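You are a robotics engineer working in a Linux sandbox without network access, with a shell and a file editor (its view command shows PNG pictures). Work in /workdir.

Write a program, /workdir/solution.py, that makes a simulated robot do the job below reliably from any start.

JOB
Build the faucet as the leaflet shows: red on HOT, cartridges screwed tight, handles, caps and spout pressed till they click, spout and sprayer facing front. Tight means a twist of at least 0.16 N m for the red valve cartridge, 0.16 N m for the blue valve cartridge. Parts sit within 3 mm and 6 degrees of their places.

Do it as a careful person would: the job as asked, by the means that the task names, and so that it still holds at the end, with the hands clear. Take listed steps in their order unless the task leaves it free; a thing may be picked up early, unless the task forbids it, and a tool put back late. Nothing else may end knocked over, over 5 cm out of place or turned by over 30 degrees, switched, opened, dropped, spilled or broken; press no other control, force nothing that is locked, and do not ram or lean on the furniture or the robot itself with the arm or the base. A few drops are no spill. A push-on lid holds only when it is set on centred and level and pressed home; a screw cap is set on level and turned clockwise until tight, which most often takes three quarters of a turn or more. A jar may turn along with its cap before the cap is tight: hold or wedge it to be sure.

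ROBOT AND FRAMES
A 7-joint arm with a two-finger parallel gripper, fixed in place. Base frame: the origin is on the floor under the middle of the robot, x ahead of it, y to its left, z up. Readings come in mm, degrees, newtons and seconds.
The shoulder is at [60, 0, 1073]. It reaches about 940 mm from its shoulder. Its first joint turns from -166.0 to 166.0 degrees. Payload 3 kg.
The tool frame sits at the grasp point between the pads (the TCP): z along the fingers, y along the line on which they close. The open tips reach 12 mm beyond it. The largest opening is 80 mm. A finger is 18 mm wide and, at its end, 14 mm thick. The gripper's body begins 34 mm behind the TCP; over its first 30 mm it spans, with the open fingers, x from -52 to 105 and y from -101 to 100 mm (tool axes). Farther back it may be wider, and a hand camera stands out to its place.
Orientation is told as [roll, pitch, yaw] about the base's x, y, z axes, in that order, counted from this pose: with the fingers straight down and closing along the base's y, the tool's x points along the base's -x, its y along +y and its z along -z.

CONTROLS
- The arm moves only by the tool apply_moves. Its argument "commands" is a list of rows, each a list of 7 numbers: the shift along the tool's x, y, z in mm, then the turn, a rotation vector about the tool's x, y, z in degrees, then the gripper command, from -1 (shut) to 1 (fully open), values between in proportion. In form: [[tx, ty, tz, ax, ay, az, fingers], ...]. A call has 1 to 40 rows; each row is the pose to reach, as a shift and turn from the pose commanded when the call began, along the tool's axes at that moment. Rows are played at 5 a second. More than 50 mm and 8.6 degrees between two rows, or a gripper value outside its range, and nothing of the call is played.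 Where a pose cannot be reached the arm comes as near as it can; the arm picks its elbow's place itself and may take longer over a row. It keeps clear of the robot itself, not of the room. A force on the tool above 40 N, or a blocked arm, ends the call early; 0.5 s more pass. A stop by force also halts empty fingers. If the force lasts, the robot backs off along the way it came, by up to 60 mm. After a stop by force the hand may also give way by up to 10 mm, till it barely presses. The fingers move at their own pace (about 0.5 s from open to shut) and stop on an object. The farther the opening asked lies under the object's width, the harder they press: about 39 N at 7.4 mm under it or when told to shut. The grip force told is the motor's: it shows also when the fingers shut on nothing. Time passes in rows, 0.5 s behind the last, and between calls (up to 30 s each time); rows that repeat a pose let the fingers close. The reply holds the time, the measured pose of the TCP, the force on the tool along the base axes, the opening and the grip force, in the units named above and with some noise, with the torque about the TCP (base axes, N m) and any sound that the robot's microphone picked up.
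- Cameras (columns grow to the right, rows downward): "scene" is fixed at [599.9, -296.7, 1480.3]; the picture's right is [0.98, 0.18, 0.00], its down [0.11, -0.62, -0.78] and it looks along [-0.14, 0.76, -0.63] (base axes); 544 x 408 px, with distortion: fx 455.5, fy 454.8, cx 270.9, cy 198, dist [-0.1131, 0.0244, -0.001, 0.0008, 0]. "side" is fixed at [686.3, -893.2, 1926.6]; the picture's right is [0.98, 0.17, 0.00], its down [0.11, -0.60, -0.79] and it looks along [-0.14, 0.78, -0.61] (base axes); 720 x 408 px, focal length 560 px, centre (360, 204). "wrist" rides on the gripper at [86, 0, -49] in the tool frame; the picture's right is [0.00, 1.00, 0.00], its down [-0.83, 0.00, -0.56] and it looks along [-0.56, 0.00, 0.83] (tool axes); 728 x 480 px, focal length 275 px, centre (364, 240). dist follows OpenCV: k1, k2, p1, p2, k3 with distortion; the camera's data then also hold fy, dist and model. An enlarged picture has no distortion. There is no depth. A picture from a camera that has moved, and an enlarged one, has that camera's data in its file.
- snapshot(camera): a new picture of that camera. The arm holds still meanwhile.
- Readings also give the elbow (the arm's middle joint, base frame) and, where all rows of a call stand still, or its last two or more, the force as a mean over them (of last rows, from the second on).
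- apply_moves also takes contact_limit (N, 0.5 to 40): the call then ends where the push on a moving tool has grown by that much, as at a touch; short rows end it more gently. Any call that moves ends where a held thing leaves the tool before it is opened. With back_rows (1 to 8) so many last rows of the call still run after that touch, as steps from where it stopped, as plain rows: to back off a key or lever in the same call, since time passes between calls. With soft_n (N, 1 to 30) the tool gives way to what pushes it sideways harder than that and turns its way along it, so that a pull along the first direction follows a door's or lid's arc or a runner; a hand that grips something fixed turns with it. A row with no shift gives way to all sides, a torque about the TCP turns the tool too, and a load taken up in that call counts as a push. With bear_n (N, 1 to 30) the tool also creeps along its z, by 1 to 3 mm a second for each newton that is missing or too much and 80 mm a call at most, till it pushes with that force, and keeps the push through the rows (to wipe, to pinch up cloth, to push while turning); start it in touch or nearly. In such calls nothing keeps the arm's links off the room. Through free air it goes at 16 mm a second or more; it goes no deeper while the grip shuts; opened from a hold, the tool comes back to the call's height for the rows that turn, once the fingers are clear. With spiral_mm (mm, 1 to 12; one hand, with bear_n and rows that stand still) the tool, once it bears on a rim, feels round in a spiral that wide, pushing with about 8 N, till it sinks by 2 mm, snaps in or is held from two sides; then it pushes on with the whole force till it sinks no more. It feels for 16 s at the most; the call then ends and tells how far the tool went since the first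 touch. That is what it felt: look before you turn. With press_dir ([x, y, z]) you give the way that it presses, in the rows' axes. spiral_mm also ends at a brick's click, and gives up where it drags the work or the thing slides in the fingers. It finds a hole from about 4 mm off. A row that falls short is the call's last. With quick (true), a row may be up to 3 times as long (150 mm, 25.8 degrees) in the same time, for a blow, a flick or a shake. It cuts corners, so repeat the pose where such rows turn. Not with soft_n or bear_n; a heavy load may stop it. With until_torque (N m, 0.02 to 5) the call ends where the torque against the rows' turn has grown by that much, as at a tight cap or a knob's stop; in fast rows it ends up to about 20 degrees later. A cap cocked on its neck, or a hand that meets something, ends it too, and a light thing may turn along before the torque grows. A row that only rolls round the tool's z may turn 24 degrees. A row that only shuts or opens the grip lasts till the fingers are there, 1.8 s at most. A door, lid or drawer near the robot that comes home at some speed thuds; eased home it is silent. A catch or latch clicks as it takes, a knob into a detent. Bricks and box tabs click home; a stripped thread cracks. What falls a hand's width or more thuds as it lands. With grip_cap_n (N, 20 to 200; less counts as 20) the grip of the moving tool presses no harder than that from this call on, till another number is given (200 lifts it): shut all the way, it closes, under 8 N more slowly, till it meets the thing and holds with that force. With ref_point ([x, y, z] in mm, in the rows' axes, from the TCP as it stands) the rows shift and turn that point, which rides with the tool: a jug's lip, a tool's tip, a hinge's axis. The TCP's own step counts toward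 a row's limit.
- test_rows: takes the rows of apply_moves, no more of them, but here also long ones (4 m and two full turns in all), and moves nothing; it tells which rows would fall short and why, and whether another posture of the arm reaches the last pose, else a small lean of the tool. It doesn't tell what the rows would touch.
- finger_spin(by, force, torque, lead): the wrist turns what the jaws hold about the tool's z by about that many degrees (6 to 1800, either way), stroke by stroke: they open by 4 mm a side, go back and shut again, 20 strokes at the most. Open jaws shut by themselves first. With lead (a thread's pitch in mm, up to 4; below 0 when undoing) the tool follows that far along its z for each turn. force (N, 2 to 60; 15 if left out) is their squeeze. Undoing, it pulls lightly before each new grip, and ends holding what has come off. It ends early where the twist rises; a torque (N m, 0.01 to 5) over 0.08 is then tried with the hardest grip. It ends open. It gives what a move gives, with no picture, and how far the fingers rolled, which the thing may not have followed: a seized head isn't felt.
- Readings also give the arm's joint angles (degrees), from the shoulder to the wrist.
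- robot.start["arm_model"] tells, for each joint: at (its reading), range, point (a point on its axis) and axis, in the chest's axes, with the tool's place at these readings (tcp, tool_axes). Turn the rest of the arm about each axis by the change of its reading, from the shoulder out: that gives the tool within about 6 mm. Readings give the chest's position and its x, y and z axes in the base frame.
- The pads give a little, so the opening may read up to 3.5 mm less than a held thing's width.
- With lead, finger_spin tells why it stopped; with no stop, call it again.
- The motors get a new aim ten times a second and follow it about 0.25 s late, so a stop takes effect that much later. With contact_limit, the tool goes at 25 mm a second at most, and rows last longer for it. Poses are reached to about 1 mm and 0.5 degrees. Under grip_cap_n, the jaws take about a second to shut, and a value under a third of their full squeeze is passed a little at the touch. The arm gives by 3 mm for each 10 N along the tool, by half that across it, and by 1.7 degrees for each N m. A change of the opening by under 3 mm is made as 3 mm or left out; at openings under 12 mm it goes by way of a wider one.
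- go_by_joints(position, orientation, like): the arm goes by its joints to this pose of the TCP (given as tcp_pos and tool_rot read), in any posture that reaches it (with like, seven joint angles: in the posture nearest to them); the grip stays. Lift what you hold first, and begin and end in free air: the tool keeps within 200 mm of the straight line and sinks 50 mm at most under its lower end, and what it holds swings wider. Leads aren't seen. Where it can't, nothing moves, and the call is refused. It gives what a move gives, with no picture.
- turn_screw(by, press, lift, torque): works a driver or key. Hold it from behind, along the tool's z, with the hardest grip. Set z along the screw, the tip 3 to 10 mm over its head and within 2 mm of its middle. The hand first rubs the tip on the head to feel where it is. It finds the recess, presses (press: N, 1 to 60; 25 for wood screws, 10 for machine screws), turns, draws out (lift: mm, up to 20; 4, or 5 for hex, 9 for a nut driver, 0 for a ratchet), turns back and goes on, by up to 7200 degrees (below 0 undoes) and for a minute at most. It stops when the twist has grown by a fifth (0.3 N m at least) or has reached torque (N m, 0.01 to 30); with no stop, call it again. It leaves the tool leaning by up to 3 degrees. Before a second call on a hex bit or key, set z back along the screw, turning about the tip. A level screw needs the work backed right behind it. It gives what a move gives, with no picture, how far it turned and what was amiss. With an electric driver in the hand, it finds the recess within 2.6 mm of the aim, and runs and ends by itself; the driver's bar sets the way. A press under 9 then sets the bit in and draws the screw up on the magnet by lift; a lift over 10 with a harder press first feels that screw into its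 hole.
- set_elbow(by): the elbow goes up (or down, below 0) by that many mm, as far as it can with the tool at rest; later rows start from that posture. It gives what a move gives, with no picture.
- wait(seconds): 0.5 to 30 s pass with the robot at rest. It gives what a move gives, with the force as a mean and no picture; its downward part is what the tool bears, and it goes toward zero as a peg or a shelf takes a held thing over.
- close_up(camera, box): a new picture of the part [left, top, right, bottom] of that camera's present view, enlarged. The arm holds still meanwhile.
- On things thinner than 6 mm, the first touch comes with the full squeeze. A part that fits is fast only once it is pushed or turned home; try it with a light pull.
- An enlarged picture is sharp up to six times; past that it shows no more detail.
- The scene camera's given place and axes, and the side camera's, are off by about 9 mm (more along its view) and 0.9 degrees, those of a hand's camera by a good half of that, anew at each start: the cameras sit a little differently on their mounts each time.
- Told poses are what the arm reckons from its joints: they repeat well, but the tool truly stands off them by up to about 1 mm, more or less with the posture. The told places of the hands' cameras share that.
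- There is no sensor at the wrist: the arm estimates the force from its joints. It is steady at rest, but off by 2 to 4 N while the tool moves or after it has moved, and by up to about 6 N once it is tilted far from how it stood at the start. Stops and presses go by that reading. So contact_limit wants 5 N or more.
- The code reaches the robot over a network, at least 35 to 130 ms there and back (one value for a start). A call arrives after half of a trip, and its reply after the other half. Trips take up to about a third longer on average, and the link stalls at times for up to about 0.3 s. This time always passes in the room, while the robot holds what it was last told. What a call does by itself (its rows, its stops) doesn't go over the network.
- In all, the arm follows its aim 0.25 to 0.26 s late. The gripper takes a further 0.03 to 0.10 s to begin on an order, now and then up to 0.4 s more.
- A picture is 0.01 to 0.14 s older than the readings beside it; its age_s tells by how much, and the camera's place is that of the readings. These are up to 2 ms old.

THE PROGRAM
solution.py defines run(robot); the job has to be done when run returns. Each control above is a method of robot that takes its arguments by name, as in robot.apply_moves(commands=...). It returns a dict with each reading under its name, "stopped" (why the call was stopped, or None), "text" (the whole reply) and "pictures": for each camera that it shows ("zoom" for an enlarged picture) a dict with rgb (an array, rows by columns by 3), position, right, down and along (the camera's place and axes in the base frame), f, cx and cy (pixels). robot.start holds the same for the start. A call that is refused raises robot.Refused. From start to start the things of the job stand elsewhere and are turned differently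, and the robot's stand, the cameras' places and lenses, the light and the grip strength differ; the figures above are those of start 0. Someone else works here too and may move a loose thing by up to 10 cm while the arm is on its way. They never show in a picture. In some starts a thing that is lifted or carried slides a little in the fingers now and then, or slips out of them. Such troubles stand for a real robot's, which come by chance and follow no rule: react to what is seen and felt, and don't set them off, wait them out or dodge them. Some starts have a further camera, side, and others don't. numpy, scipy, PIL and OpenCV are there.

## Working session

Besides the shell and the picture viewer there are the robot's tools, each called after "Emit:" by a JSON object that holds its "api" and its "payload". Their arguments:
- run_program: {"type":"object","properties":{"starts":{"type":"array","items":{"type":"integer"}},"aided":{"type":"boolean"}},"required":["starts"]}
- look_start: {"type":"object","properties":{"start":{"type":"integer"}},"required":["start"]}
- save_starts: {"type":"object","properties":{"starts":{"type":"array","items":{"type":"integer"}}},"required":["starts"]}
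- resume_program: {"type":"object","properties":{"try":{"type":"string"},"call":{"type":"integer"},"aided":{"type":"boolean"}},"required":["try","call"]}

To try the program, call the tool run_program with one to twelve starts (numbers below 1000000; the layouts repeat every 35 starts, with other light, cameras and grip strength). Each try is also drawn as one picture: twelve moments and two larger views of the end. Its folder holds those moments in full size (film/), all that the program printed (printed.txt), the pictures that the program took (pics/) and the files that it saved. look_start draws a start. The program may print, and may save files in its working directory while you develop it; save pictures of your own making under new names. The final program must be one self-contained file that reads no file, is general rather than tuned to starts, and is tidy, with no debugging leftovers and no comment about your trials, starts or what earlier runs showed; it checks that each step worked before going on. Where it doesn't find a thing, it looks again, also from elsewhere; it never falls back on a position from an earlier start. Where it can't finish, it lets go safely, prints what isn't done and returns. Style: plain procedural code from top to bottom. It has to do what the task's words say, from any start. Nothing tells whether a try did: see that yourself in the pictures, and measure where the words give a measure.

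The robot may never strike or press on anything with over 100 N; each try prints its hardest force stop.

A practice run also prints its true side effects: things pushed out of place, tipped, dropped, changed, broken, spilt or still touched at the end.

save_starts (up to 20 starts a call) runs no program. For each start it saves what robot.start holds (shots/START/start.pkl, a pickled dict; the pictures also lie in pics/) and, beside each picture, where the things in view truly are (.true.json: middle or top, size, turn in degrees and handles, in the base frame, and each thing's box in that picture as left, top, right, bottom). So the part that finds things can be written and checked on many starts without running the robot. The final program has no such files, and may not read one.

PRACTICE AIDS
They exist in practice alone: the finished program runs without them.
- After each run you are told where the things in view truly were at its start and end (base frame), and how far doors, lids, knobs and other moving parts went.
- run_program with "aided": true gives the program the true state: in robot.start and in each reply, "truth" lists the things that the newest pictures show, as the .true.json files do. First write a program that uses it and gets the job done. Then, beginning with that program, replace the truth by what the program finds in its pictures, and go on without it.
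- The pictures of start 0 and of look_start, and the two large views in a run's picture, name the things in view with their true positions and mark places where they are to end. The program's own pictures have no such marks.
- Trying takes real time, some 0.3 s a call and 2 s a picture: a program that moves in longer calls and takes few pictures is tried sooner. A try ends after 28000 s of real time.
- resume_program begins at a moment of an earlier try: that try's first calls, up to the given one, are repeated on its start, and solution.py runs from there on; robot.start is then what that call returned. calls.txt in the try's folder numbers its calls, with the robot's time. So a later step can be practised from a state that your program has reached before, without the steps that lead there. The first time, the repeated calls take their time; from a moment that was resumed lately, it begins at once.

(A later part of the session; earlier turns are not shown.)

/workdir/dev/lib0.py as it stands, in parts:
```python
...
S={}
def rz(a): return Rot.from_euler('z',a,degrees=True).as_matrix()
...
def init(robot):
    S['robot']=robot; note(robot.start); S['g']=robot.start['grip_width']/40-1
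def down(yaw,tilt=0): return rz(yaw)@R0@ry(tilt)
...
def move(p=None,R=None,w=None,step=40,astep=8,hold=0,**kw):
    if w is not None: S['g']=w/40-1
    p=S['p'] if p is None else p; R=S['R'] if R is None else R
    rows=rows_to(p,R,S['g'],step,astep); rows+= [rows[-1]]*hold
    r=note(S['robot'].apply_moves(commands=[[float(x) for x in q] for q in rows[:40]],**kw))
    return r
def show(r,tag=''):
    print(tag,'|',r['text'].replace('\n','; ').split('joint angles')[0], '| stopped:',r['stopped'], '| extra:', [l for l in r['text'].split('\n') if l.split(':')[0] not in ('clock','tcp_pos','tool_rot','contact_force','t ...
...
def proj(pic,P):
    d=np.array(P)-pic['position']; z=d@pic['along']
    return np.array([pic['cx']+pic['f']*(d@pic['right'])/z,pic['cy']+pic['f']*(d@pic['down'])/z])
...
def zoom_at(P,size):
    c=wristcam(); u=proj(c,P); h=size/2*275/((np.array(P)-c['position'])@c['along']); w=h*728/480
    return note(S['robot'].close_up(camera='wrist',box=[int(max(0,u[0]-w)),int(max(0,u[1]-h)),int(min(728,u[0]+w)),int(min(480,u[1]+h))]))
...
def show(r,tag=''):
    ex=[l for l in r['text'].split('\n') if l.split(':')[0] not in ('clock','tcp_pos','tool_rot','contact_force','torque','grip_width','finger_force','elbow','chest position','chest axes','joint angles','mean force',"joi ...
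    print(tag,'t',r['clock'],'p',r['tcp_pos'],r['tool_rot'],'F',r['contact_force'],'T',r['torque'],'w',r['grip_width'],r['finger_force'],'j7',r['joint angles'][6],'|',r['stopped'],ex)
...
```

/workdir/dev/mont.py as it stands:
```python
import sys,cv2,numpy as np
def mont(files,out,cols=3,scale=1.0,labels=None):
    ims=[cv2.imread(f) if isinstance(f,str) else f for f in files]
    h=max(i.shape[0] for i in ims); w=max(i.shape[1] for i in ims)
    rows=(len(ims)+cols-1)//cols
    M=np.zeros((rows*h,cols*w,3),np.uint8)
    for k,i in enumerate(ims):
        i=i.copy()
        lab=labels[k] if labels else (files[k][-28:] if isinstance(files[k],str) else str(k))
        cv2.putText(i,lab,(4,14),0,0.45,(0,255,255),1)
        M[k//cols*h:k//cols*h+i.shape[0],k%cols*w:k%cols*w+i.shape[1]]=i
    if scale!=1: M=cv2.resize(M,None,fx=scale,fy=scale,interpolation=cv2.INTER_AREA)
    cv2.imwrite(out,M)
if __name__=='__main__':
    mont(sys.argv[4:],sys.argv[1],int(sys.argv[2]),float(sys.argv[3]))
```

```bash
cd /workdir; cat > dev/e10.py <<'EOF'
def pol(b,r,z): return np.array([60+r*np.cos(np.radians(b)),r*np.sin(np.radians(b)),z])
def run(robot):
    init(robot); out=dict(survey=[],cal=[],truth={})
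    def tru(r):
        for t in r['truth']: out['truth'][(t['name'],tuple(np.round(np.array(t['centre'])/8)))]=t
    def snap():
        r=robot.snapshot(camera='wrist'); tru(r); return r['pictures']['wrist']
    tru(robot.start)
    p=robot.start['pictures']['scene']; c=p['position']+p['along']*(750-p['position'][2])/p['along'][2]
    b0=np.degrees(np.arctan2(c[1],c[0]-60))
    move([*S['p'][:2],1110])
    for db in (-30,-5,20):
        move(pol(b0+db,390,1110),down(b0+db,-5),step=48,astep=8.5,hold=1); out['survey'].append(snap())
    b=[t for t in out['truth'].values() if t['name']=='faucet body'][0]
    B=np.array([*b['centre'][:2],752.]); post=B+rz(b['yaw'])@[-35,0,0]
    bb=np.degrees(np.arctan2(B[1],B[0]-60)); rb=np.hypot(B[0]-60,B[1])
    for db in (20,0,-20):
        move(pol(bb+db,min(rb,680)-30,1060),down(bb+db,0),step=48,astep=8.5,hold=1); out['survey'].append(snap())
    bb=np.degrees(np.arctan2(post[1],post[0]-60)); rb=np.hypot(post[0]-60,post[1])
    for psi,tilt,h in ((-90,0,150),(-30,-25,140),(0,20,230),(40,-20,200),(90,15,140)):
        R=down(bb+psi,tilt); P=pol(bb,min(rb-20,700-3*max(tilt,0)),752+h)
        r=move(P,R,step=48,astep=8.5,hold=2); show(r,'cal'); a=snap()
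        out['cal'].append((a,zoom_at(post+[0,0,45],240)['pictures']['zoom']))
    move(pol(bb,480,1100),down(bb),step=48,astep=8.5)
    u=proj(p,B+[0,0,40]); h=150*p['f']/((B-p['position'])@p['along']); w=h*544/408
    out['scene']=robot.close_up(camera='scene',box=[int(max(0,u[0]-w)),int(max(0,u[1]-h)),int(min(544,u[0]+w)),int(min(408,u[1]+h))])['pictures']['zoom']
    out['truth']=list(out['truth'].values())
    pickle.dump(out,open('survey.pkl','wb'))
EOF
cat dev/lib0.py dev/e10.py > solution.py
```

```text
(no output)
```

Emit:
{"api": "run_program", "payload": {"starts": [0,6,7,10], "aided": true}}

```text
start 0: the program ran to its end; ended at 31 s after 30 calls; force stops 0; side effects: none; picture: runs/014_start0/film.png
truly, at the start (base frame, mm): faucet body middle [549.0, 473.0, 792.0], turned -46.0 degrees; valve cover middle [240.0, 472.0, 764.0], turned 133.0 degrees; valve cover middle [477.0, 382.0, 770.0], turned -149.0 degrees; spout collar middle [243.0, 610.0, 761.0], turned 36.0 degrees; side sprayer middle [822.0, 264.0, 808.0], turned -46.0 degrees; red valve cartridge middle [412.0, 674.0, 778.0], turned -46.0 degrees; red ringed handle middle [303.0, 549.0, 771.0], turned -46.0 degrees; red index cap middle [383.0, 455.0, 759.0], turned 20.0 degrees; blue valve cartridge middle [744.0, 327.0, 778.0], turned -46.0 degrees; blue ringed handle middle [614.0, 224.0, 771.0], turned -46.0 degrees; blue index cap middle [554.0, 258.0, 759.0], turned -126.0 degrees; gooseneck spout middle [320.0, 739.0, 860.0], turned -46.0 degrees; gray kit board middle [520.0, 445.0, 763.0], turned -46.0 degrees
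truly, at the end (base frame, mm): faucet body middle [549.0, 473.0, 792.0], turned -46.0 degrees; valve cover middle [240.0, 472.0, 764.0], turned 133.0 degrees; valve cover middle [477.0, 382.0, 770.0], turned -149.0 degrees; spout collar middle [243.0, 610.0, 761.0], turned 36.0 degrees; side sprayer middle [822.0, 264.0, 808.0], turned -46.0 degrees; red valve cartridge middle [412.0, 674.0, 778.0], turned -46.0 degrees; red ringed handle middle [303.0, 549.0, 771.0], turned -46.0 degrees; red index cap middle [383.0, 455.0, 759.0], turned 20.0 degrees; blue valve cartridge middle [744.0, 327.0, 778.0], turned -46.0 degrees; blue ringed handle middle [614.0, 224.0, 771.0], turned -46.0 degrees; blue index cap middle [554.0, 258.0, 759.0], turned -126.0 degrees; gooseneck spout middle [320.0, 739.0, 860.0], turned -46.0 degrees; gray kit board middle [520.0, 445.0, 763.0], turned -46.0 degrees

start 6: the program ran to its end; ended at 29 s after 30 calls; force stops 0; side effects: none; picture: runs/014_start6/film.png
truly, at the start (base frame, mm): faucet body middle [531.0, 484.0, 792.0], turned -45.0 degrees; valve cover middle [297.0, 843.0, 770.0], turned 98.0 degrees; valve cover middle [477.0, 280.0, 770.0], turned -157.0 degrees; spout collar middle [247.0, 463.0, 757.0], turned 84.0 degrees; side sprayer middle [808.0, 281.0, 808.0], turned -45.0 degrees; red valve cartridge middle [387.0, 659.0, 767.0], turned -112.0 degrees; red ringed handle middle [283.0, 555.0, 771.0], turned -45.0 degrees; red index cap middle [321.0, 522.0, 759.0], turned 142.0 degrees; blue valve cartridge middle [729.0, 343.0, 778.0], turned -45.0 degrees; blue ringed handle middle [607.0, 251.0, 771.0], turned 160.0 degrees; blue index cap middle [527.0, 311.0, 759.0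], turned -45.0 degrees; gooseneck spout middle [296.0, 745.0, 860.0], turned -45.0 degrees
truly, at the end (base frame, mm): faucet body middle [531.0, 484.0, 792.0], turned -45.0 degrees; valve cover middle [297.0, 843.0, 770.0], turned 98.0 degrees; valve cover middle [477.0, 280.0, 770.0], turned -157.0 degrees; spout collar middle [247.0, 463.0, 757.0], turned 84.0 degrees; side sprayer middle [808.0, 281.0, 808.0], turned -45.0 degrees; red valve cartridge middle [387.0, 659.0, 767.0], turned -112.0 degrees; red ringed handle middle [283.0, 555.0, 771.0], turned -45.0 degrees; red index cap middle [321.0, 522.0, 759.0], turned 142.0 degrees; blue valve cartridge middle [729.0, 343.0, 778.0], turned -45.0 degrees; blue ringed handle middle [607.0, 251.0, 771.0], turned 160.0 degrees; blue index cap middle [527.0, 311.0, 759.0], turned -45.0 degrees; gooseneck spout middle [296.0, 745.0, 860.0], turned -45.0 degrees; gray kit board middle [502.0, 456.0, 763.0], turned -45.0 degrees

start 7: the program crashed; ended at 0 s after 1 calls; force stops 0; side effects: none; picture: runs/014_start7/film.png
truly, at the start (base frame, mm): faucet body middle [521.0, 623.0, 792.0], turned 131.0 degrees; valve cover middle [254.0, 493.0, 770.0], turned -94.0 degrees; valve cover middle [343.0, 377.0, 765.0], turned -105.0 degrees; spout collar middle [427.0, 348.0, 761.0], turned 8.0 degrees; side sprayer middle [747.0, 372.0, 808.0], turned -43.0 degrees; red valve cartridge middle [317.0, 762.0, 778.0], turned -43.0 degrees; red ringed handle middle [214.0, 632.0, 771.0], turned -43.0 degrees; red index cap middle [291.0, 559.0, 759.0], turned -43.0 degrees; blue valve cartridge middle [654.0, 460.0, 766.0], turned 139.0 degrees; blue ringed handle middle [538.0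, 337.0, 771.0], turned 30.0 degrees; blue index cap middle [481.0, 385.0, 759.0], turned 166.0 degrees; gooseneck spout middle [222.0, 823.0, 860.0], turned -44.0 degrees; gray kit board middle [436.0, 539.0, 763.0], turned -43.0 degrees
truly, at the end (base frame, mm): faucet body middle [521.0, 623.0, 792.0], turned 131.0 degrees; valve cover middle [254.0, 493.0, 770.0], turned -94.0 degrees; valve cover middle [343.0, 377.0, 765.0], turned -105.0 degrees; spout collar middle [427.0, 348.0, 761.0], turned 8.0 degrees; side sprayer middle [747.0, 372.0, 808.0], turned -43.0 degrees; red valve cartridge middle [317.0, 762.0, 778.0], turned -43.0 degrees; red ringed handle middle [214.0, 632.0, 771.0], turned -43.0 degrees; red index cap middle [291.0, 559.0, 759.0], turned -43.0 degrees; blue valve cartridge middle [654.0, 460.0, 766.0], turned 139.0 degrees; blue ringed handle middle [538.0, 337.0, 771.0], turned 30.0 degrees; blue index cap middle [481.0, 385.0, 759.0], turned 166.0 degrees; gooseneck spout middle [222.0, 823.0, 860.0], turned -44.0 degrees; gray kit board middle [436.0, 539.0, 763.0], turned -43.0 degrees
Traceback (most recent call last):
  File "solution.py", line 75, in run
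    move([*S['p'][:2],1110])
    ~~~~^^^^^^^^^^^^^^^^^^^^
  File "solution.py", line 25, in move
    r=note(S['robot'].apply_moves(commands=[[float(x) for x in q] for q in rows[:40]],**kw))
           ~~~~~~~~~~~~~~~~~~~~~~^^^^^^^^^^^^^^^^^^^^^^^^^^^^^^^^^^^^^^^^^^^^^^^^^^^^^^^^^^
Refused: 1.005 is not a number from -1 to 1

start 10: the program ran to its end; ended at 28 s after 30 calls; force stops 0; side effects: none; picture: runs/014_start10/film.png
truly, at the start (base frame, mm): faucet body middle [550.0, 568.0, 792.0], turned 136.0 degrees; valve cover middle [333.0, 707.0, 770.0], turned 118.0 degrees; valve cover middle [785.0, 283.0, 770.0], turned 91.0 degrees; spout collar middle [466.0, 330.0, 756.0], turned -62.0 degrees; side sprayer middle [786.0, 383.0, 808.0], turned 98.0 degrees; red valve cartridge middle [370.0, 779.0, 778.0], turned -44.0 degrees; red ringed handle middle [261.0, 628.0, 771.0], turned -6.0 degrees; red index cap middle [343.0, 577.0, 759.0], turned -44.0 degrees; blue valve cartridge middle [717.0, 447.0, 778.0], turned -44.0 degrees; blue ringed handle middle [592.0, 339.0, 771.0], turned -44.0 degrees; blue index cap middle [516.0, 411.0, 759.0], turned -44.0 degrees; gooseneck spout middle [276.0, 841.0, 860.0], turned -44.0 degrees; gray kit board middle [488.0, 556.0, 763.0], turned -44.0 degrees
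truly, at the end (base frame, mm): faucet body middle [550.0, 568.0, 792.0], turned 136.0 degrees; valve cover middle [333.0, 707.0, 770.0], turned 118.0 degrees; valve cover middle [785.0, 283.0, 770.0], turned 91.0 degrees; spout collar middle [466.0, 330.0, 756.0], turned -62.0 degrees; side sprayer middle [786.0, 383.0, 808.0], turned 98.0 degrees; red valve cartridge middle [370.0, 779.0, 778.0], turned -44.0 degrees; red ringed handle middle [261.0, 628.0, 771.0], turned -6.0 degrees; red index cap middle [343.0, 577.0, 759.0], turned -44.0 degrees; blue valve cartridge middle [717.0, 447.0, 778.0], turned -44.0 degrees; blue ringed handle middle [592.0, 339.0, 771.0], turned -44.0 degrees; blue index cap middle [516.0, 411.0, 759.0], turned -44.0 degrees; gooseneck spout middle [276.0, 841.0, 860.0], turned -44.0 degrees; gray kit board middle [488.0, 556.0, 763.0], turned -44.0 degrees
```

```bash
cd /workdir; cat runs/017*/log.txt | cut -c1-220; rm -f /tmp/m.png; python3 - <<'EOF'
import sys,pickle,glob
sys.path.insert(0,'dev')
from mont import mont
o=pickle.load(open(glob.glob('runs/015*/survey.pkl')[0],'rb'))
mont([p['rgb'][::-1,::-1,::-1].copy() for p in o['survey']+[c[1] for c in o['cal']]]+[o['scene']['rgb'][...,::-1].copy()],'/tmp/m.png',3,0.72)
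EOF
```

```text
cat: 'runs/017*/log.txt': No such file or directory
Traceback (most recent call last):
  File "<stdin>", line 4, in <module>
IndexError: list index out of range
```

View /tmp/m.png

```text
The path /tmp/m.png does not exist. Please provide a valid path.
```

```bash
cd /workdir; sed -i "s|S\['g'\]=robot.start\['grip_width'\]/40-1|S['g']=min(1,robot.start['grip_width']/40-1)|" dev/lib0.py; cat runs/014_start10/log.txt | cut -c1-220; rm -f /tmp/m.png; python3 - <<'EOF'
import sys,pickle,glob
sys.path.insert(0,'dev')
from mont import mont
o=pickle.load(open('runs/014_start6/survey.pkl','rb'))
mont([p['rgb'][::-1,::-1,::-1].copy() for p in o['survey']+[c[1] for c in o['cal']]]+[o['scene']['rgb'][...,::-1].copy()],'/tmp/m.png',3,0.72)
EOF
```

```text
cal t 14.3 p [540.6, 508.7, 902.0] [0.0, 0.3, -43.5] F [0.3, 0.0, 0.2] T [-0.01, -0.25, -0.02] w 80.0 0.0 j7 82.1 | None []
cal t 17.0 p [541.2, 507.8, 891.7] [-0.4, -24.9, 16.8] F [0.2, 0.4, 0.1] T [-0.08, -0.16, -0.05] w 80.0 0.0 j7 45.0 | None []
cal t 19.5 p [500.3, 463.8, 982.0] [0.0, 19.5, 46.7] F [-0.3, 0.4, -0.3] T [-0.02, -0.22, -0.19] w 80.0 0.1 j7 -0.2 | None []
cal t 22.0 p [541.6, 507.9, 951.6] [0.2, -19.9, 86.5] F [-0.5, 1.0, -0.9] T [-0.22, 0.01, -0.09] w 80.0 0.0 j7 -52.8 | None []
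cal t 24.6 p [510.4, 475.9, 891.9] [0.0, 15.3, 136.6] F [0.9, 0.8, 0.3] T [0.1, -0.06, -0.07] w 80.0 0.0 j7 -71.4 | None []
```

View /tmp/m.png

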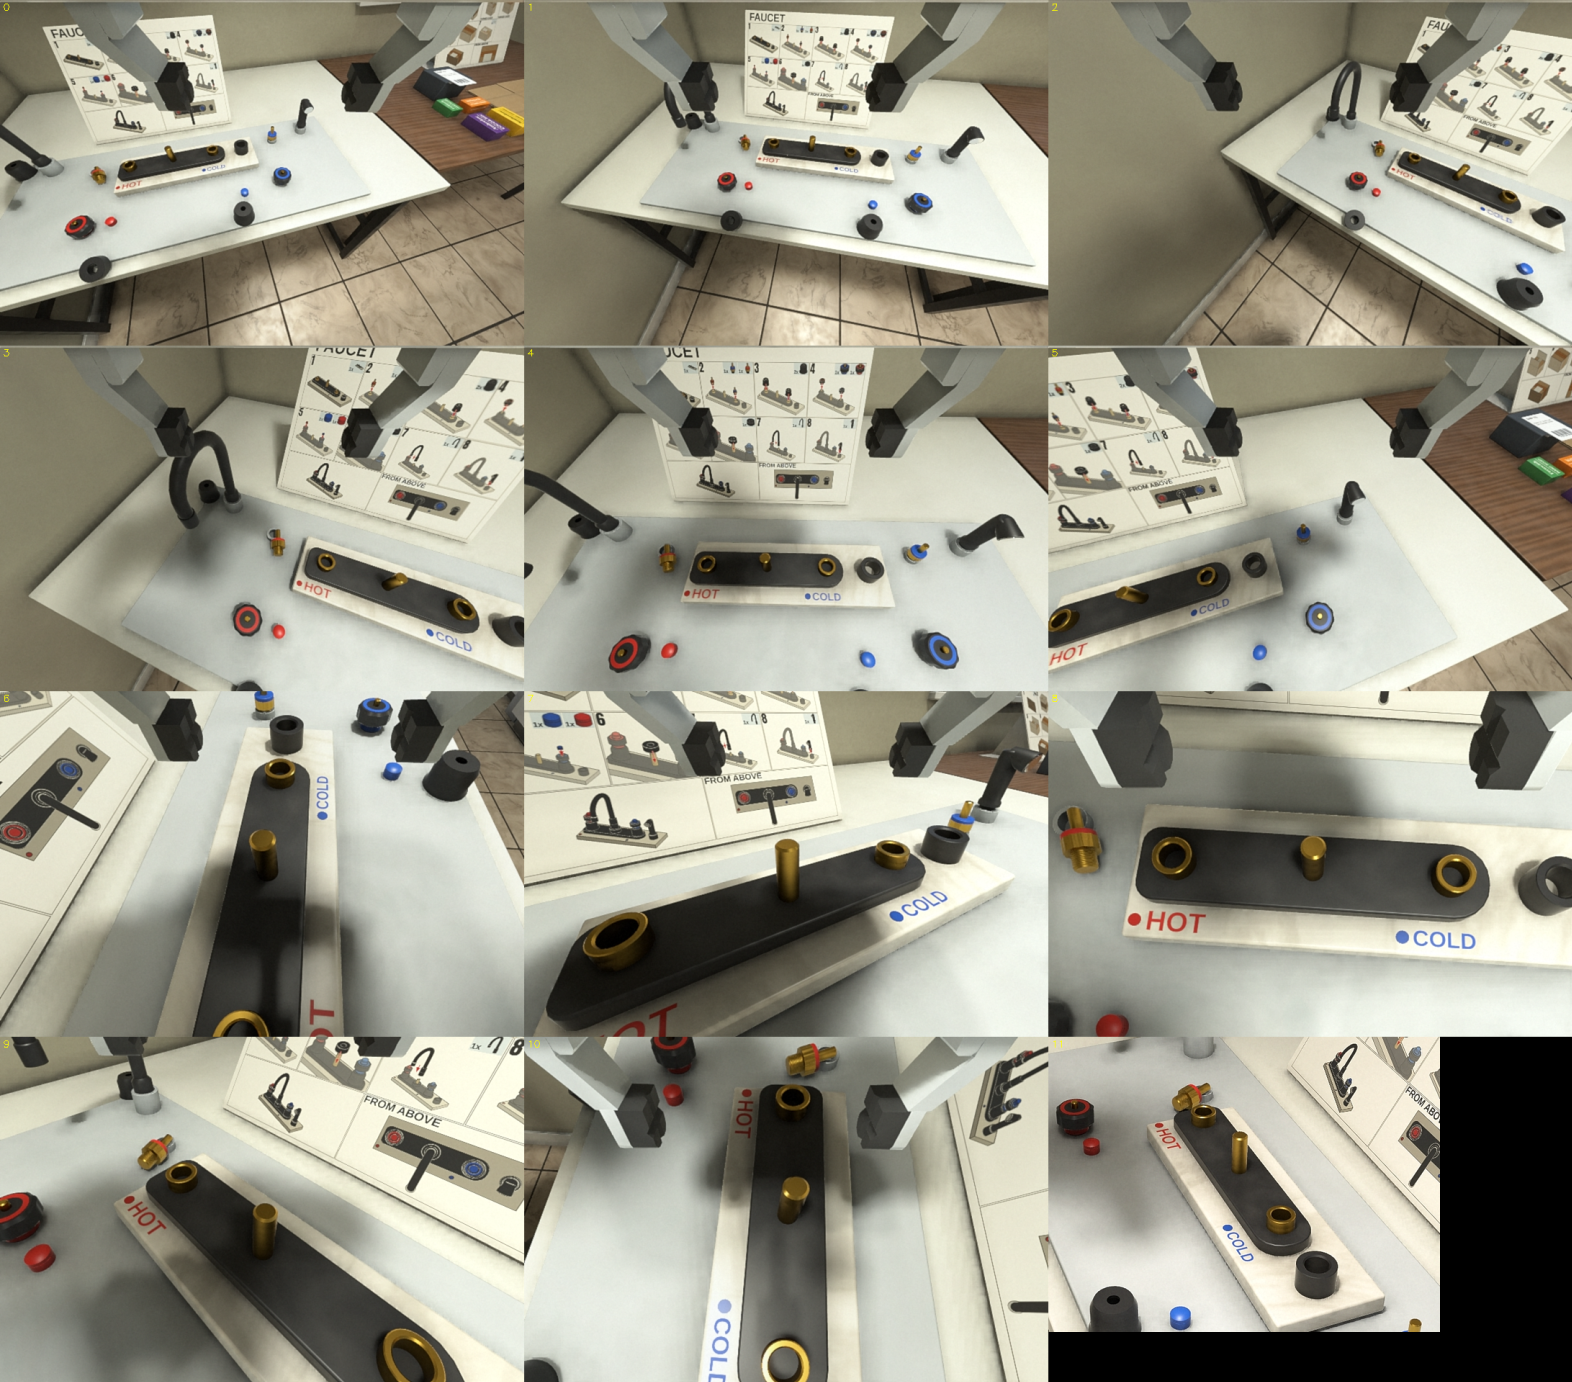

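```bash
cd /workdir; cat dev/lib0.py dev/e10.py > solution.py
```

```text
(no output)
```

Emit:
{"api": "run_program", "payload": {"starts": [7,2,3,13,19,20,22,26,32,34,8,12], "aided": true}}

```text
start 7: the program ran to its end; ended at 29 s after 30 calls; force stops 0; side effects: none; picture: runs/015_start7/film.png
truly, at the start (base frame, mm): faucet body middle [521.0, 623.0, 792.0], turned 131.0 degrees; valve cover middle [254.0, 493.0, 770.0], turned -94.0 degrees; valve cover middle [343.0, 377.0, 765.0], turned -105.0 degrees; spout collar middle [427.0, 348.0, 761.0], turned 8.0 degrees; side sprayer middle [747.0, 372.0, 808.0], turned -43.0 degrees; red valve cartridge middle [317.0, 762.0, 778.0], turned -43.0 degrees; red ringed handle middle [214.0, 632.0, 771.0], turned -43.0 degrees; red index cap middle [291.0, 559.0, 759.0], turned -43.0 degrees; blue valve cartridge middle [654.0, 460.0, 766.0], turned 139.0 degrees; blue ringed handle middle [538.0, 337.0, 771.0], turned 30.0 degrees; blue index cap middle [481.0, 385.0, 759.0], turned 166.0 degrees; gooseneck spout middle [222.0, 823.0, 860.0], turned -44.0 degrees; gray kit board middle [436.0, 539.0, 763.0], turned -43.0 degrees
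truly, at the end (base frame, mm): faucet body middle [521.0, 623.0, 792.0], turned 131.0 degrees; valve cover middle [254.0, 493.0, 770.0], turned -94.0 degrees; valve cover middle [343.0, 377.0, 765.0], turned -105.0 degrees; spout collar middle [427.0, 348.0, 761.0], turned 8.0 degrees; side sprayer middle [747.0, 372.0, 808.0], turned -43.0 degrees; red valve cartridge middle [317.0, 762.0, 778.0], turned -43.0 degrees; red ringed handle middle [214.0, 632.0, 771.0], turned -43.0 degrees; red index cap middle [291.0, 559.0, 759.0], turned -43.0 degrees; blue valve cartridge middle [654.0, 460.0, 766.0], turned 139.0 degrees; blue ringed handle middle [538.0, 337.0, 771.0], turned 30.0 degrees; blue index cap middle [481.0, 385.0, 759.0], turned 166.0 degrees; gooseneck spout middle [222.0, 823.0, 860.0], turned -44.0 degrees; gray kit board middle [436.0, 539.0, 763.0], turned -43.0 degrees

start 2: the program ran to its end; ended at 27 s after 30 calls; force stops 0; side effects: none; picture: runs/015_start2/film.png
truly, at the start (base frame, mm): faucet body middle [394.0, 472.0, 792.0], turned -46.0 degrees; valve cover middle [299.0, 769.0, 765.0], turned 6.0 degrees; valve cover middle [490.0, 513.0, 770.0], turned 155.0 degrees; spout collar middle [414.0, 622.0, 761.0], turned -9.0 degrees; side sprayer middle [669.0, 265.0, 808.0], turned -46.0 degrees; red valve cartridge middle [255.0, 671.0, 778.0], turned -46.0 degrees; red ringed handle middle [148.0, 545.0, 771.0], turned -46.0 degrees; red index cap middle [199.0, 496.0, 759.0], turned -41.0 degrees; blue valve cartridge middle [591.0, 328.0, 778.0], turned -46.0 degrees; blue ringed handle middle [462.0, 223.0, 771.0], turned -46.0 degrees; blue index cap middle [389.0, 298.0, 759.0], turned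 -46.0 degrees; gooseneck spout middle [163.0, 736.0, 860.0], turned -46.0 degrees
truly, at the end (base frame, mm): faucet body middle [394.0, 472.0, 792.0], turned -46.0 degrees; valve cover middle [299.0, 769.0, 765.0], turned 6.0 degrees; valve cover middle [490.0, 513.0, 770.0], turned 155.0 degrees; spout collar middle [414.0, 622.0, 761.0], turned -9.0 degrees; side sprayer middle [669.0, 265.0, 808.0], turned -46.0 degrees; red valve cartridge middle [255.0, 671.0, 778.0], turned -46.0 degrees; red ringed handle middle [148.0, 545.0, 771.0], turned -46.0 degrees; red index cap middle [199.0, 496.0, 759.0], turned -41.0 degrees; blue valve cartridge middle [591.0, 328.0, 778.0], turned -46.0 degrees; blue ringed handle middle [462.0, 223.0, 771.0], turned -46.0 degrees; blue index cap middle [389.0, 298.0, 759.0], turned -46.0 degrees; gooseneck spout middle [163.0, 736.0, 860.0], turned -46.0 degrees; gray kit board middle [366.0, 444.0, 763.0], turned -46.0 degrees

start 3: the program ran to its end; ended at 29 s after 30 calls; force stops 0; side effects: none; picture: runs/015_start3/film.png
truly, at the start (base frame, mm): faucet body middle [446.0, 626.0, 792.0], turned -44.0 degrees; valve cover middle [58.0, 728.0, 770.0], turned -67.0 degrees; valve cover middle [461.0, 231.0, 770.0], turned -83.0 degrees; spout collar middle [106.0, 537.0, 759.0], turned 84.0 degrees; side sprayer middle [689.0, 361.0, 808.0], turned -42.0 degrees; red valve cartridge middle [252.0, 743.0, 778.0], turned -42.0 degrees; red ringed handle middle [152.0, 611.0, 771.0], turned -42.0 degrees; red index cap middle [177.0, 565.0, 759.0], turned -63.0 degrees; blue valve cartridge middle [607.0, 419.0, 778.0], turned -42.0 degrees; blue ringed handle middle [484.0,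 307.0, 771.0], turned -42.0 degrees; blue index cap middle [407.0, 378.0, 759.0], turned -42.0 degrees; gooseneck spout middle [157.0, 802.0, 860.0], turned -43.0 degrees
truly, at the end (base frame, mm): faucet body middle [446.0, 626.0, 792.0], turned -44.0 degrees; valve cover middle [58.0, 728.0, 770.0], turned -67.0 degrees; valve cover middle [461.0, 231.0, 770.0], turned -83.0 degrees; spout collar middle [106.0, 537.0, 759.0], turned 84.0 degrees; side sprayer middle [689.0, 361.0, 808.0], turned -42.0 degrees; red valve cartridge middle [252.0, 743.0, 778.0], turned -42.0 degrees; red ringed handle middle [152.0, 611.0, 771.0], turned -42.0 degrees; red index cap middle [177.0, 565.0, 759.0], turned -63.0 degrees; blue valve cartridge middle [607.0, 419.0, 778.0], turned -42.0 degrees; blue ringed handle middle [484.0, 307.0, 771.0], turned -42.0 degrees; blue index cap middle [407.0, 378.0, 759.0], turned -42.0 degrees; gooseneck spout middle [157.0, 802.0, 860.0], turned -43.0 degrees; gray kit board middle [375.0, 522.0, 763.0], turned -42.0 degrees

start 13: the program ran to its end; ended at 29 s after 30 calls; force stops 0; side effects: none; picture: runs/015_start13/film.png
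truly, at the start (base frame, mm): faucet body middle [664.0, 43.0, 792.0], turned 109.0 degrees; valve cover middle [417.0, 40.0, 765.0], turned 83.0 degrees; valve cover middle [634.0, -365.0, 770.0], turned 1.0 degrees; spout collar middle [608.0, 299.0, 761.0], turned 88.0 degrees; side sprayer middle [683.0, -294.0, 808.0], turned -91.0 degrees; red valve cartridge middle [680.0, 286.0, 778.0], turned -91.0 degrees; red ringed handle middle [515.0, 273.0, 771.0], turned -91.0 degrees; red index cap middle [528.0, 189.0, 759.0], turned 103.0 degrees; blue valve cartridge middle [662.0, -163.0, 766.0], turned -23.0 degrees; blue ringed handle middle [508.0, -177.0, 771.0], turned -91.0 degrees; blue index cap middle [516.0, -119.0, 759.0], turned 59.0 degrees; gooseneck spout middle [661.0, 396.0, 860.0], turned -91.0 degrees; gray kit board middle [596.0, 47.0, 763.0], turned -91.0 degrees
truly, at the end (base frame, mm): faucet body middle [664.0, 43.0, 792.0], turned 109.0 degrees; valve cover middle [417.0, 40.0, 765.0], turned 83.0 degrees; valve cover middle [634.0, -365.0, 770.0], turned 1.0 degrees; spout collar middle [608.0, 299.0, 761.0], turned 88.0 degrees; side sprayer middle [683.0, -294.0, 808.0], turned -91.0 degrees; red valve cartridge middle [680.0, 286.0, 778.0], turned -91.0 degrees; red ringed handle middle [515.0, 273.0, 771.0], turned -91.0 degrees; red index cap middle [528.0, 189.0, 759.0], turned 103.0 degrees; blue valve cartridge middle [662.0, -163.0, 766.0], turned -23.0 degrees; blue ringed handle middle [508.0, -177.0, 771.0], turned -91.0 degrees; blue index cap middle [516.0, -119.0, 759.0], turned 59.0 degrees; gooseneck spout middle [661.0, 396.0, 860.0], turned -91.0 degrees; gray kit board middle [596.0, 47.0, 763.0], turned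 -91.0 degrees

start 19: the program ran to its end; ended at 29 s after 30 calls; force stops 0; side effects: none; picture: runs/015_start19/film.png
truly, at the start (base frame, mm): faucet body middle [416.0, -500.0, 792.0], turned -142.0 degrees; valve cover middle [322.0, -227.0, 770.0], turned -158.0 degrees; valve cover middle [231.0, -783.0, 766.0], turned 36.0 degrees; spout collar middle [270.0, -335.0, 761.0], turned 103.0 degrees; side sprayer middle [142.0, -752.0, 808.0], turned -134.0 degrees; red valve cartridge middle [538.0, -328.0, 778.0], turned -134.0 degrees; red ringed handle middle [409.0, -224.0, 771.0], turned -134.0 degrees; red index cap middle [336.0, -299.0, 759.0], turned -134.0 degrees; blue valve cartridge middle [203.0, -672.0, 778.0], turned -134.0 degrees; blue ringed handle middle [106.0, -563.0, 771.0], turned -122.0 degrees; blue index cap middle [168.0, -471.0, 759.0], turned -134.0 degrees; gooseneck spout middle [600.0, -234.0, 860.0], turned -134.0 degrees; gray kit board middle [313.0, -444.0, 763.0], turned -134.0 degrees; faucet leaflet middle [521.0, -669.0, 873.0], turned -135.0 degrees
truly, at the end (base frame, mm): faucet body middle [416.0, -500.0, 792.0], turned -142.0 degrees; valve cover middle [322.0, -227.0, 770.0], turned -158.0 degrees; valve cover middle [231.0, -783.0, 766.0], turned 36.0 degrees; spout collar middle [270.0, -335.0, 761.0], turned 103.0 degrees; side sprayer middle [142.0, -752.0, 808.0], turned -134.0 degrees; red valve cartridge middle [538.0, -328.0, 778.0], turned -134.0 degrees; red ringed handle middle [409.0, -224.0, 771.0], turned -134.0 degrees; red index cap middle [336.0, -299.0, 759.0], turned -134.0 degrees; blue valve cartridge middle [203.0, -672.0, 778.0], turned -134.0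 degrees; blue ringed handle middle [106.0, -563.0, 771.0], turned -122.0 degrees; blue index cap middle [168.0, -471.0, 759.0], turned -134.0 degrees; gooseneck spout middle [600.0, -234.0, 860.0], turned -134.0 degrees; gray kit board middle [313.0, -444.0, 763.0], turned -134.0 degrees; faucet leaflet middle [521.0, -669.0, 873.0], turned -135.0 degrees

start 20: the program ran to its end; ended at 28 s after 30 calls; force stops 0; side effects: none; picture: runs/015_start20/film.png
truly, at the start (base frame, mm): faucet body middle [615.0, -122.0, 792.0], turned -95.0 degrees; valve cover middle [676.0, 107.0, 770.0], turned 155.0 degrees; valve cover middle [713.0, -391.0, 763.0], turned 19.0 degrees; spout collar middle [352.0, -209.0, 759.0], turned -106.0 degrees; side sprayer middle [616.0, -477.0, 808.0], turned -90.0 degrees; red valve cartridge middle [594.0, 122.0, 767.0], turned 108.0 degrees; red ringed handle middle [446.0, 99.0, 771.0], turned -58.0 degrees; red index cap middle [438.0, -17.0, 759.0], turned -90.0 degrees; blue valve cartridge middle [604.0, -377.0, 778.0], turned -90.0 degrees; blue ringed handle middle [439.0, -362.0, 771.0], turned -90.0 degrees; blue index cap middle [439.0, -257.0, 759.0], turned -90.0 degrees; gooseneck spout middle [582.0, 214.0, 860.0], turned -90.0 degrees; gray kit board middle [524.0, -137.0, 763.0], turned -90.0 degrees
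truly, at the end (base frame, mm): faucet body middle [615.0, -122.0, 792.0], turned -95.0 degrees; valve cover middle [676.0, 107.0, 770.0], turned 155.0 degrees; valve cover middle [713.0, -391.0, 763.0], turned 19.0 degrees; spout collar middle [352.0, -209.0, 759.0], turned -106.0 degrees; side sprayer middle [616.0, -477.0, 808.0], turned -90.0 degrees; red valve cartridge middle [594.0, 122.0, 767.0], turned 108.0 degrees; red ringed handle middle [446.0, 99.0, 771.0], turned -58.0 degrees; red index cap middle [438.0, -17.0, 759.0], turned -90.0 degrees; blue valve cartridge middle [604.0, -377.0, 778.0], turned -90.0 degrees; blue ringed handle middle [439.0, -362.0, 771.0], turned -90.0 degrees; blue index cap middle [439.0, -257.0, 759.0], turned -90.0 degrees; gooseneck spout middle [582.0, 214.0, 860.0], turned -90.0 degrees; gray kit board middle [524.0, -137.0, 763.0], turned -90.0 degrees; faucet leaflet middle [873.0, -35.0, 873.0], turned -88.0 degrees

start 22: the program ran to its end; ended at 29 s after 30 calls; force stops 0; side effects: none; picture: runs/015_start22/film.png
truly, at the start (base frame, mm): faucet body middle [697.0, -425.0, 792.0], turned 43.0 degrees; valve cover middle [654.0, -75.0, 765.0], turned -71.0 degrees; valve cover middle [294.0, -430.0, 765.0], turned 46.0 degrees; spout collar middle [540.0, -285.0, 761.0], turned 40.0 degrees; side sprayer middle [403.0, -688.0, 808.0], turned -13.0 degrees; red valve cartridge middle [829.0, -267.0, 778.0], turned -135.0 degrees; red ringed handle middle [702.0, -134.0, 771.0], turned -38.0 degrees; red index cap middle [660.0, -192.0, 759.0], turned -142.0 degrees; blue valve cartridge middle [487.0, -605.0, 778.0], turned -135.0 degrees; blue ringed handle middle [365.0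, -467.0, 771.0], turned -67.0 degrees; blue index cap middle [457.0, -403.0, 759.0], turned -135.0 degrees; gooseneck spout middle [893.0, -175.0, 860.0], turned -136.0 degrees
truly, at the end (base frame, mm): faucet body middle [697.0, -425.0, 792.0], turned 43.0 degrees; valve cover middle [654.0, -75.0, 765.0], turned -71.0 degrees; valve cover middle [294.0, -430.0, 765.0], turned 46.0 degrees; spout collar middle [540.0, -285.0, 761.0], turned 40.0 degrees; side sprayer middle [403.0, -688.0, 808.0], turned -13.0 degrees; red valve cartridge middle [829.0, -267.0, 778.0], turned -135.0 degrees; red ringed handle middle [702.0, -134.0, 771.0], turned -38.0 degrees; red index cap middle [660.0, -192.0, 759.0], turned -142.0 degrees; blue valve cartridge middle [487.0, -605.0, 778.0], turned -135.0 degrees; blue ringed handle middle [365.0, -467.0, 771.0], turned -67.0 degrees; blue index cap middle [457.0, -403.0, 759.0], turned -135.0 degrees; gooseneck spout middle [893.0, -175.0, 860.0], turned -136.0 degrees; gray kit board middle [602.0, -379.0, 763.0], turned -135.0 degrees

start 26: the program ran to its end; ended at 29 s after 30 calls; force stops 0; side effects: none; picture: runs/015_start26/film.png
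truly, at the start (base frame, mm): faucet body middle [390.0, 517.0, 792.0], turned 70.0 degrees; valve cover middle [249.0, 660.0, 770.0], turned -90.0 degrees; valve cover middle [426.0, 250.0, 770.0], turned -171.0 degrees; spout collar middle [91.0, 604.0, 761.0], turned -133.0 degrees; side sprayer middle [707.0, 325.0, 808.0], turned -44.0 degrees; red valve cartridge middle [285.0, 723.0, 778.0], turned -44.0 degrees; red ringed handle middle [180.0, 595.0, 771.0], turned -44.0 degrees; red index cap middle [223.0, 572.0, 759.0], turned 77.0 degrees; blue valve cartridge middle [631.0, 359.0, 767.0], turned -67.0 degrees; blue ringed handle middle [501.0, 279.0, 771.0], turned -44.0 degrees; blue index cap middle [450.0, 331.0, 759.0], turned -122.0 degrees; gooseneck spout middle [191.0, 785.0, 860.0], turned -45.0 degrees
truly, at the end (base frame, mm): faucet body middle [390.0, 517.0, 792.0], turned 70.0 degrees; valve cover middle [249.0, 660.0, 770.0], turned -90.0 degrees; valve cover middle [426.0, 250.0, 770.0], turned -171.0 degrees; spout collar middle [91.0, 604.0, 761.0], turned -133.0 degrees; side sprayer middle [707.0, 325.0, 808.0], turned -44.0 degrees; red valve cartridge middle [285.0, 723.0, 778.0], turned -44.0 degrees; red ringed handle middle [180.0, 595.0, 771.0], turned -44.0 degrees; red index cap middle [223.0, 572.0, 759.0], turned 77.0 degrees; blue valve cartridge middle [631.0, 359.0, 767.0], turned -67.0 degrees; blue ringed handle middle [501.0, 279.0, 771.0], turned -44.0 degrees; blue index cap middle [450.0, 331.0, 759.0], turned -122.0 degrees; gooseneck spout middle [191.0, 785.0, 860.0], turned -45.0 degrees; gray kit board middle [400.0, 498.0, 763.0], turned -44.0 degrees

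start 32: the program ran to its end; ended at 29 s after 30 calls; force stops 0; side effects: none; picture: runs/015_start32/film.png
truly, at the start (base frame, mm): faucet body middle [540.0, 478.0, 792.0], turned -46.0 degrees; valve cover middle [530.0, 663.0, 770.0], turned 47.0 degrees; valve cover middle [895.0, 188.0, 761.0], turned -124.0 degrees; spout collar middle [423.0, 293.0, 758.0], turned 174.0 degrees; side sprayer middle [815.0, 272.0, 808.0], turned -46.0 degrees; red valve cartridge middle [400.0, 677.0, 778.0], turned -46.0 degrees; red ringed handle middle [293.0, 551.0, 771.0], turned -46.0 degrees; red index cap middle [367.0, 476.0, 759.0], turned -46.0 degrees; blue valve cartridge middle [737.0, 335.0, 778.0], turned -46.0 degrees; blue ringed handle middle [608.0, 230.0, 771.0], turned -46.0 degrees; blue index cap middle [535.0, 305.0, 759.0], turned -46.0 degrees; gooseneck spout middle [308.0, 742.0, 860.0], turned -46.0 degrees; gray kit board middle [511.0, 450.0, 763.0], turned -46.0 degrees
truly, at the end (base frame, mm): faucet body middle [540.0, 478.0, 792.0], turned -46.0 degrees; valve cover middle [530.0, 663.0, 770.0], turned 47.0 degrees; valve cover middle [895.0, 188.0, 761.0], turned -124.0 degrees; spout collar middle [423.0, 293.0, 758.0], turned 174.0 degrees; side sprayer middle [815.0, 272.0, 808.0], turned -46.0 degrees; red valve cartridge middle [400.0, 677.0, 778.0], turned -46.0 degrees; red ringed handle middle [293.0, 551.0, 771.0], turned -46.0 degrees; red index cap middle [367.0, 476.0, 759.0], turned -46.0 degrees; blue valve cartridge middle [737.0, 335.0, 778.0], turned -46.0 degrees; blue ringed handle middle [608.0, 230.0, 771.0], turned -46.0 degrees; blue index cap middle [535.0, 305.0, 759.0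], turned -46.0 degrees; gooseneck spout middle [308.0, 742.0, 860.0], turned -46.0 degrees; gray kit board middle [511.0, 450.0, 763.0], turned -46.0 degrees

start 34: the program ran to its end; ended at 30 s after 30 calls; force stops 0; side effects: none; picture: runs/015_start34/film.png
truly, at the start (base frame, mm): faucet body middle [497.0, -361.0, 792.0], turned 50.0 degrees; valve cover middle [455.0, -124.0, 770.0], turned -70.0 degrees; valve cover middle [292.0, -240.0, 770.0], turned -130.0 degrees; spout collar middle [512.0, -23.0, 758.0], turned 107.0 degrees; side sprayer middle [256.0, -612.0, 808.0], turned -138.0 degrees; red valve cartridge middle [677.0, -213.0, 778.0], turned -138.0 degrees; red ringed handle middle [555.0, -101.0, 771.0], turned -138.0 degrees; red index cap middle [507.0, -156.0, 759.0], turned -32.0 degrees; blue valve cartridge middle [322.0, -536.0, 778.0], turned -138.0 degrees; blue ringed handle middle [222.0, -404.0, 771.0], turned -138.0 degrees; blue index cap middle [297.0, -361.0, 759.0], turned -161.0 degrees; gooseneck spout middle [745.0, -123.0, 860.0], turned -138.0 degrees; gray kit board middle [446.0, -315.0, 763.0], turned -138.0 degrees
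truly, at the end (base frame, mm): faucet body middle [497.0, -361.0, 792.0], turned 50.0 degrees; valve cover middle [455.0, -124.0, 770.0], turned -70.0 degrees; valve cover middle [292.0, -240.0, 770.0], turned -130.0 degrees; spout collar middle [512.0, -23.0, 758.0], turned 107.0 degrees; side sprayer middle [256.0, -612.0, 808.0], turned -138.0 degrees; red valve cartridge middle [677.0, -213.0, 778.0], turned -138.0 degrees; red ringed handle middle [555.0, -101.0, 771.0], turned -138.0 degrees; red index cap middle [507.0, -156.0, 759.0], turned -32.0 degrees; blue valve cartridge middle [322.0, -536.0, 778.0], turned -138.0 degrees; blue ringed handle middle [222.0, -404.0, 771.0], turned -138.0 degrees; blue index cap middle [297.0, -361.0, 759.0], turned -161.0 degrees; gooseneck spout middle [745.0, -123.0, 860.0], turned -138.0 degrees; gray kit board middle [446.0, -315.0, 763.0], turned -138.0 degrees

start 8: the program ran to its end; ended at 27 s after 30 calls; force stops 0; side effects: none; picture: runs/015_start8/film.png
truly, at the start (base frame, mm): faucet body middle [719.0, -91.0, 792.0], turned -88.0 degrees; valve cover middle [720.0, 380.0, 766.0], turned 166.0 degrees; valve cover middle [630.0, -380.0, 770.0], turned -114.0 degrees; spout collar middle [503.0, -160.0, 761.0], turned 175.0 degrees; side sprayer middle [734.0, -394.0, 808.0], turned -91.0 degrees; red valve cartridge middle [729.0, 186.0, 778.0], turned -91.0 degrees; red ringed handle middle [564.0, 173.0, 771.0], turned -91.0 degrees; red index cap middle [573.0, 110.0, 759.0], turned -141.0 degrees; blue valve cartridge middle [743.0, -321.0, 765.0], turned -89.0 degrees; blue ringed handle middle [559.0, -277.0, 771.0], turned -91.0 degrees; blue index cap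 middle [563.0, -188.0, 759.0], turned -55.0 degrees; gooseneck spout middle [709.0, 297.0, 860.0], turned -91.0 degrees; gray kit board middle [646.0, -53.0, 763.0], turned -91.0 degrees
truly, at the end (base frame, mm): faucet body middle [719.0, -91.0, 792.0], turned -88.0 degrees; valve cover middle [720.0, 380.0, 766.0], turned 166.0 degrees; valve cover middle [630.0, -380.0, 770.0], turned -114.0 degrees; spout collar middle [503.0, -160.0, 761.0], turned 175.0 degrees; side sprayer middle [734.0, -394.0, 808.0], turned -91.0 degrees; red valve cartridge middle [729.0, 186.0, 778.0], turned -91.0 degrees; red ringed handle middle [564.0, 173.0, 771.0], turned -91.0 degrees; red index cap middle [573.0, 110.0, 759.0], turned -141.0 degrees; blue valve cartridge middle [743.0, -321.0, 765.0], turned -89.0 degrees; blue ringed handle middle [559.0, -277.0, 771.0], turned -91.0 degrees; blue index cap middle [563.0, -188.0, 759.0], turned -55.0 degrees; gooseneck spout middle [709.0, 297.0, 860.0], turned -91.0 degrees; gray kit board middle [646.0, -53.0, 763.0], turned -91.0 degrees

start 12: the program ran to its end; ended at 28 s after 30 calls; force stops 0; side effects: none; picture: runs/015_start12/film.png
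truly, at the start (base frame, mm): faucet body middle [351.0, 512.0, 792.0], turned -45.0 degrees; valve cover middle [232.0, 456.0, 770.0], turned -52.0 degrees; valve cover middle [268.0, 401.0, 770.0], turned -51.0 degrees; spout collar middle [56.0, 525.0, 761.0], turned -15.0 degrees; side sprayer middle [630.0, 311.0, 808.0], turned -45.0 degrees; red valve cartridge middle [208.0, 709.0, 778.0], turned -45.0 degrees; red ringed handle middle [122.0, 583.0, 771.0], turned -173.0 degrees; red index cap middle [178.0, 508.0, 759.0], turned -45.0 degrees; blue valve cartridge middle [550.0, 372.0, 778.0], turned -45.0 degrees; blue ringed handle middle [424.0, 265.0, 771.0], turned -45.0 degrees; blue index cap middle [365.0, 319.0, 759.0], turned -62.0 degrees; gooseneck spout middle [115.0, 772.0, 860.0], turned -45.0 degrees; gray kit board middle [323.0, 484.0, 763.0], turned -45.0 degrees
truly, at the end (base frame, mm): faucet body middle [351.0, 512.0, 792.0], turned -45.0 degrees; valve cover middle [232.0, 456.0, 770.0], turned -52.0 degrees; valve cover middle [268.0, 401.0, 770.0], turned -51.0 degrees; spout collar middle [56.0, 525.0, 761.0], turned -15.0 degrees; side sprayer middle [630.0, 311.0, 808.0], turned -45.0 degrees; red valve cartridge middle [208.0, 709.0, 778.0], turned -45.0 degrees; red ringed handle middle [122.0, 583.0, 771.0], turned -173.0 degrees; red index cap middle [178.0, 508.0, 759.0], turned -45.0 degrees; blue valve cartridge middle [550.0, 372.0, 778.0], turned -45.0 degrees; blue ringed handle middle [424.0, 265.0, 771.0], turned -45.0 degrees; blue index cap middle [365.0, 319.0, 759.0], turned -62.0 degrees; gooseneck spout middle [115.0, 772.0, 860.0], turned -45.0 degrees; gray kit board middle [323.0, 484.0, 763.0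], turned -45.0 degrees
```

```bash
cd /workdir; ls runs/*/survey.pkl | wc -l; grep -L "None" runs/015*/log.txt; grep -h -v "| None" runs/015*/log.txt | cut -c1-300
```

```text
15
```

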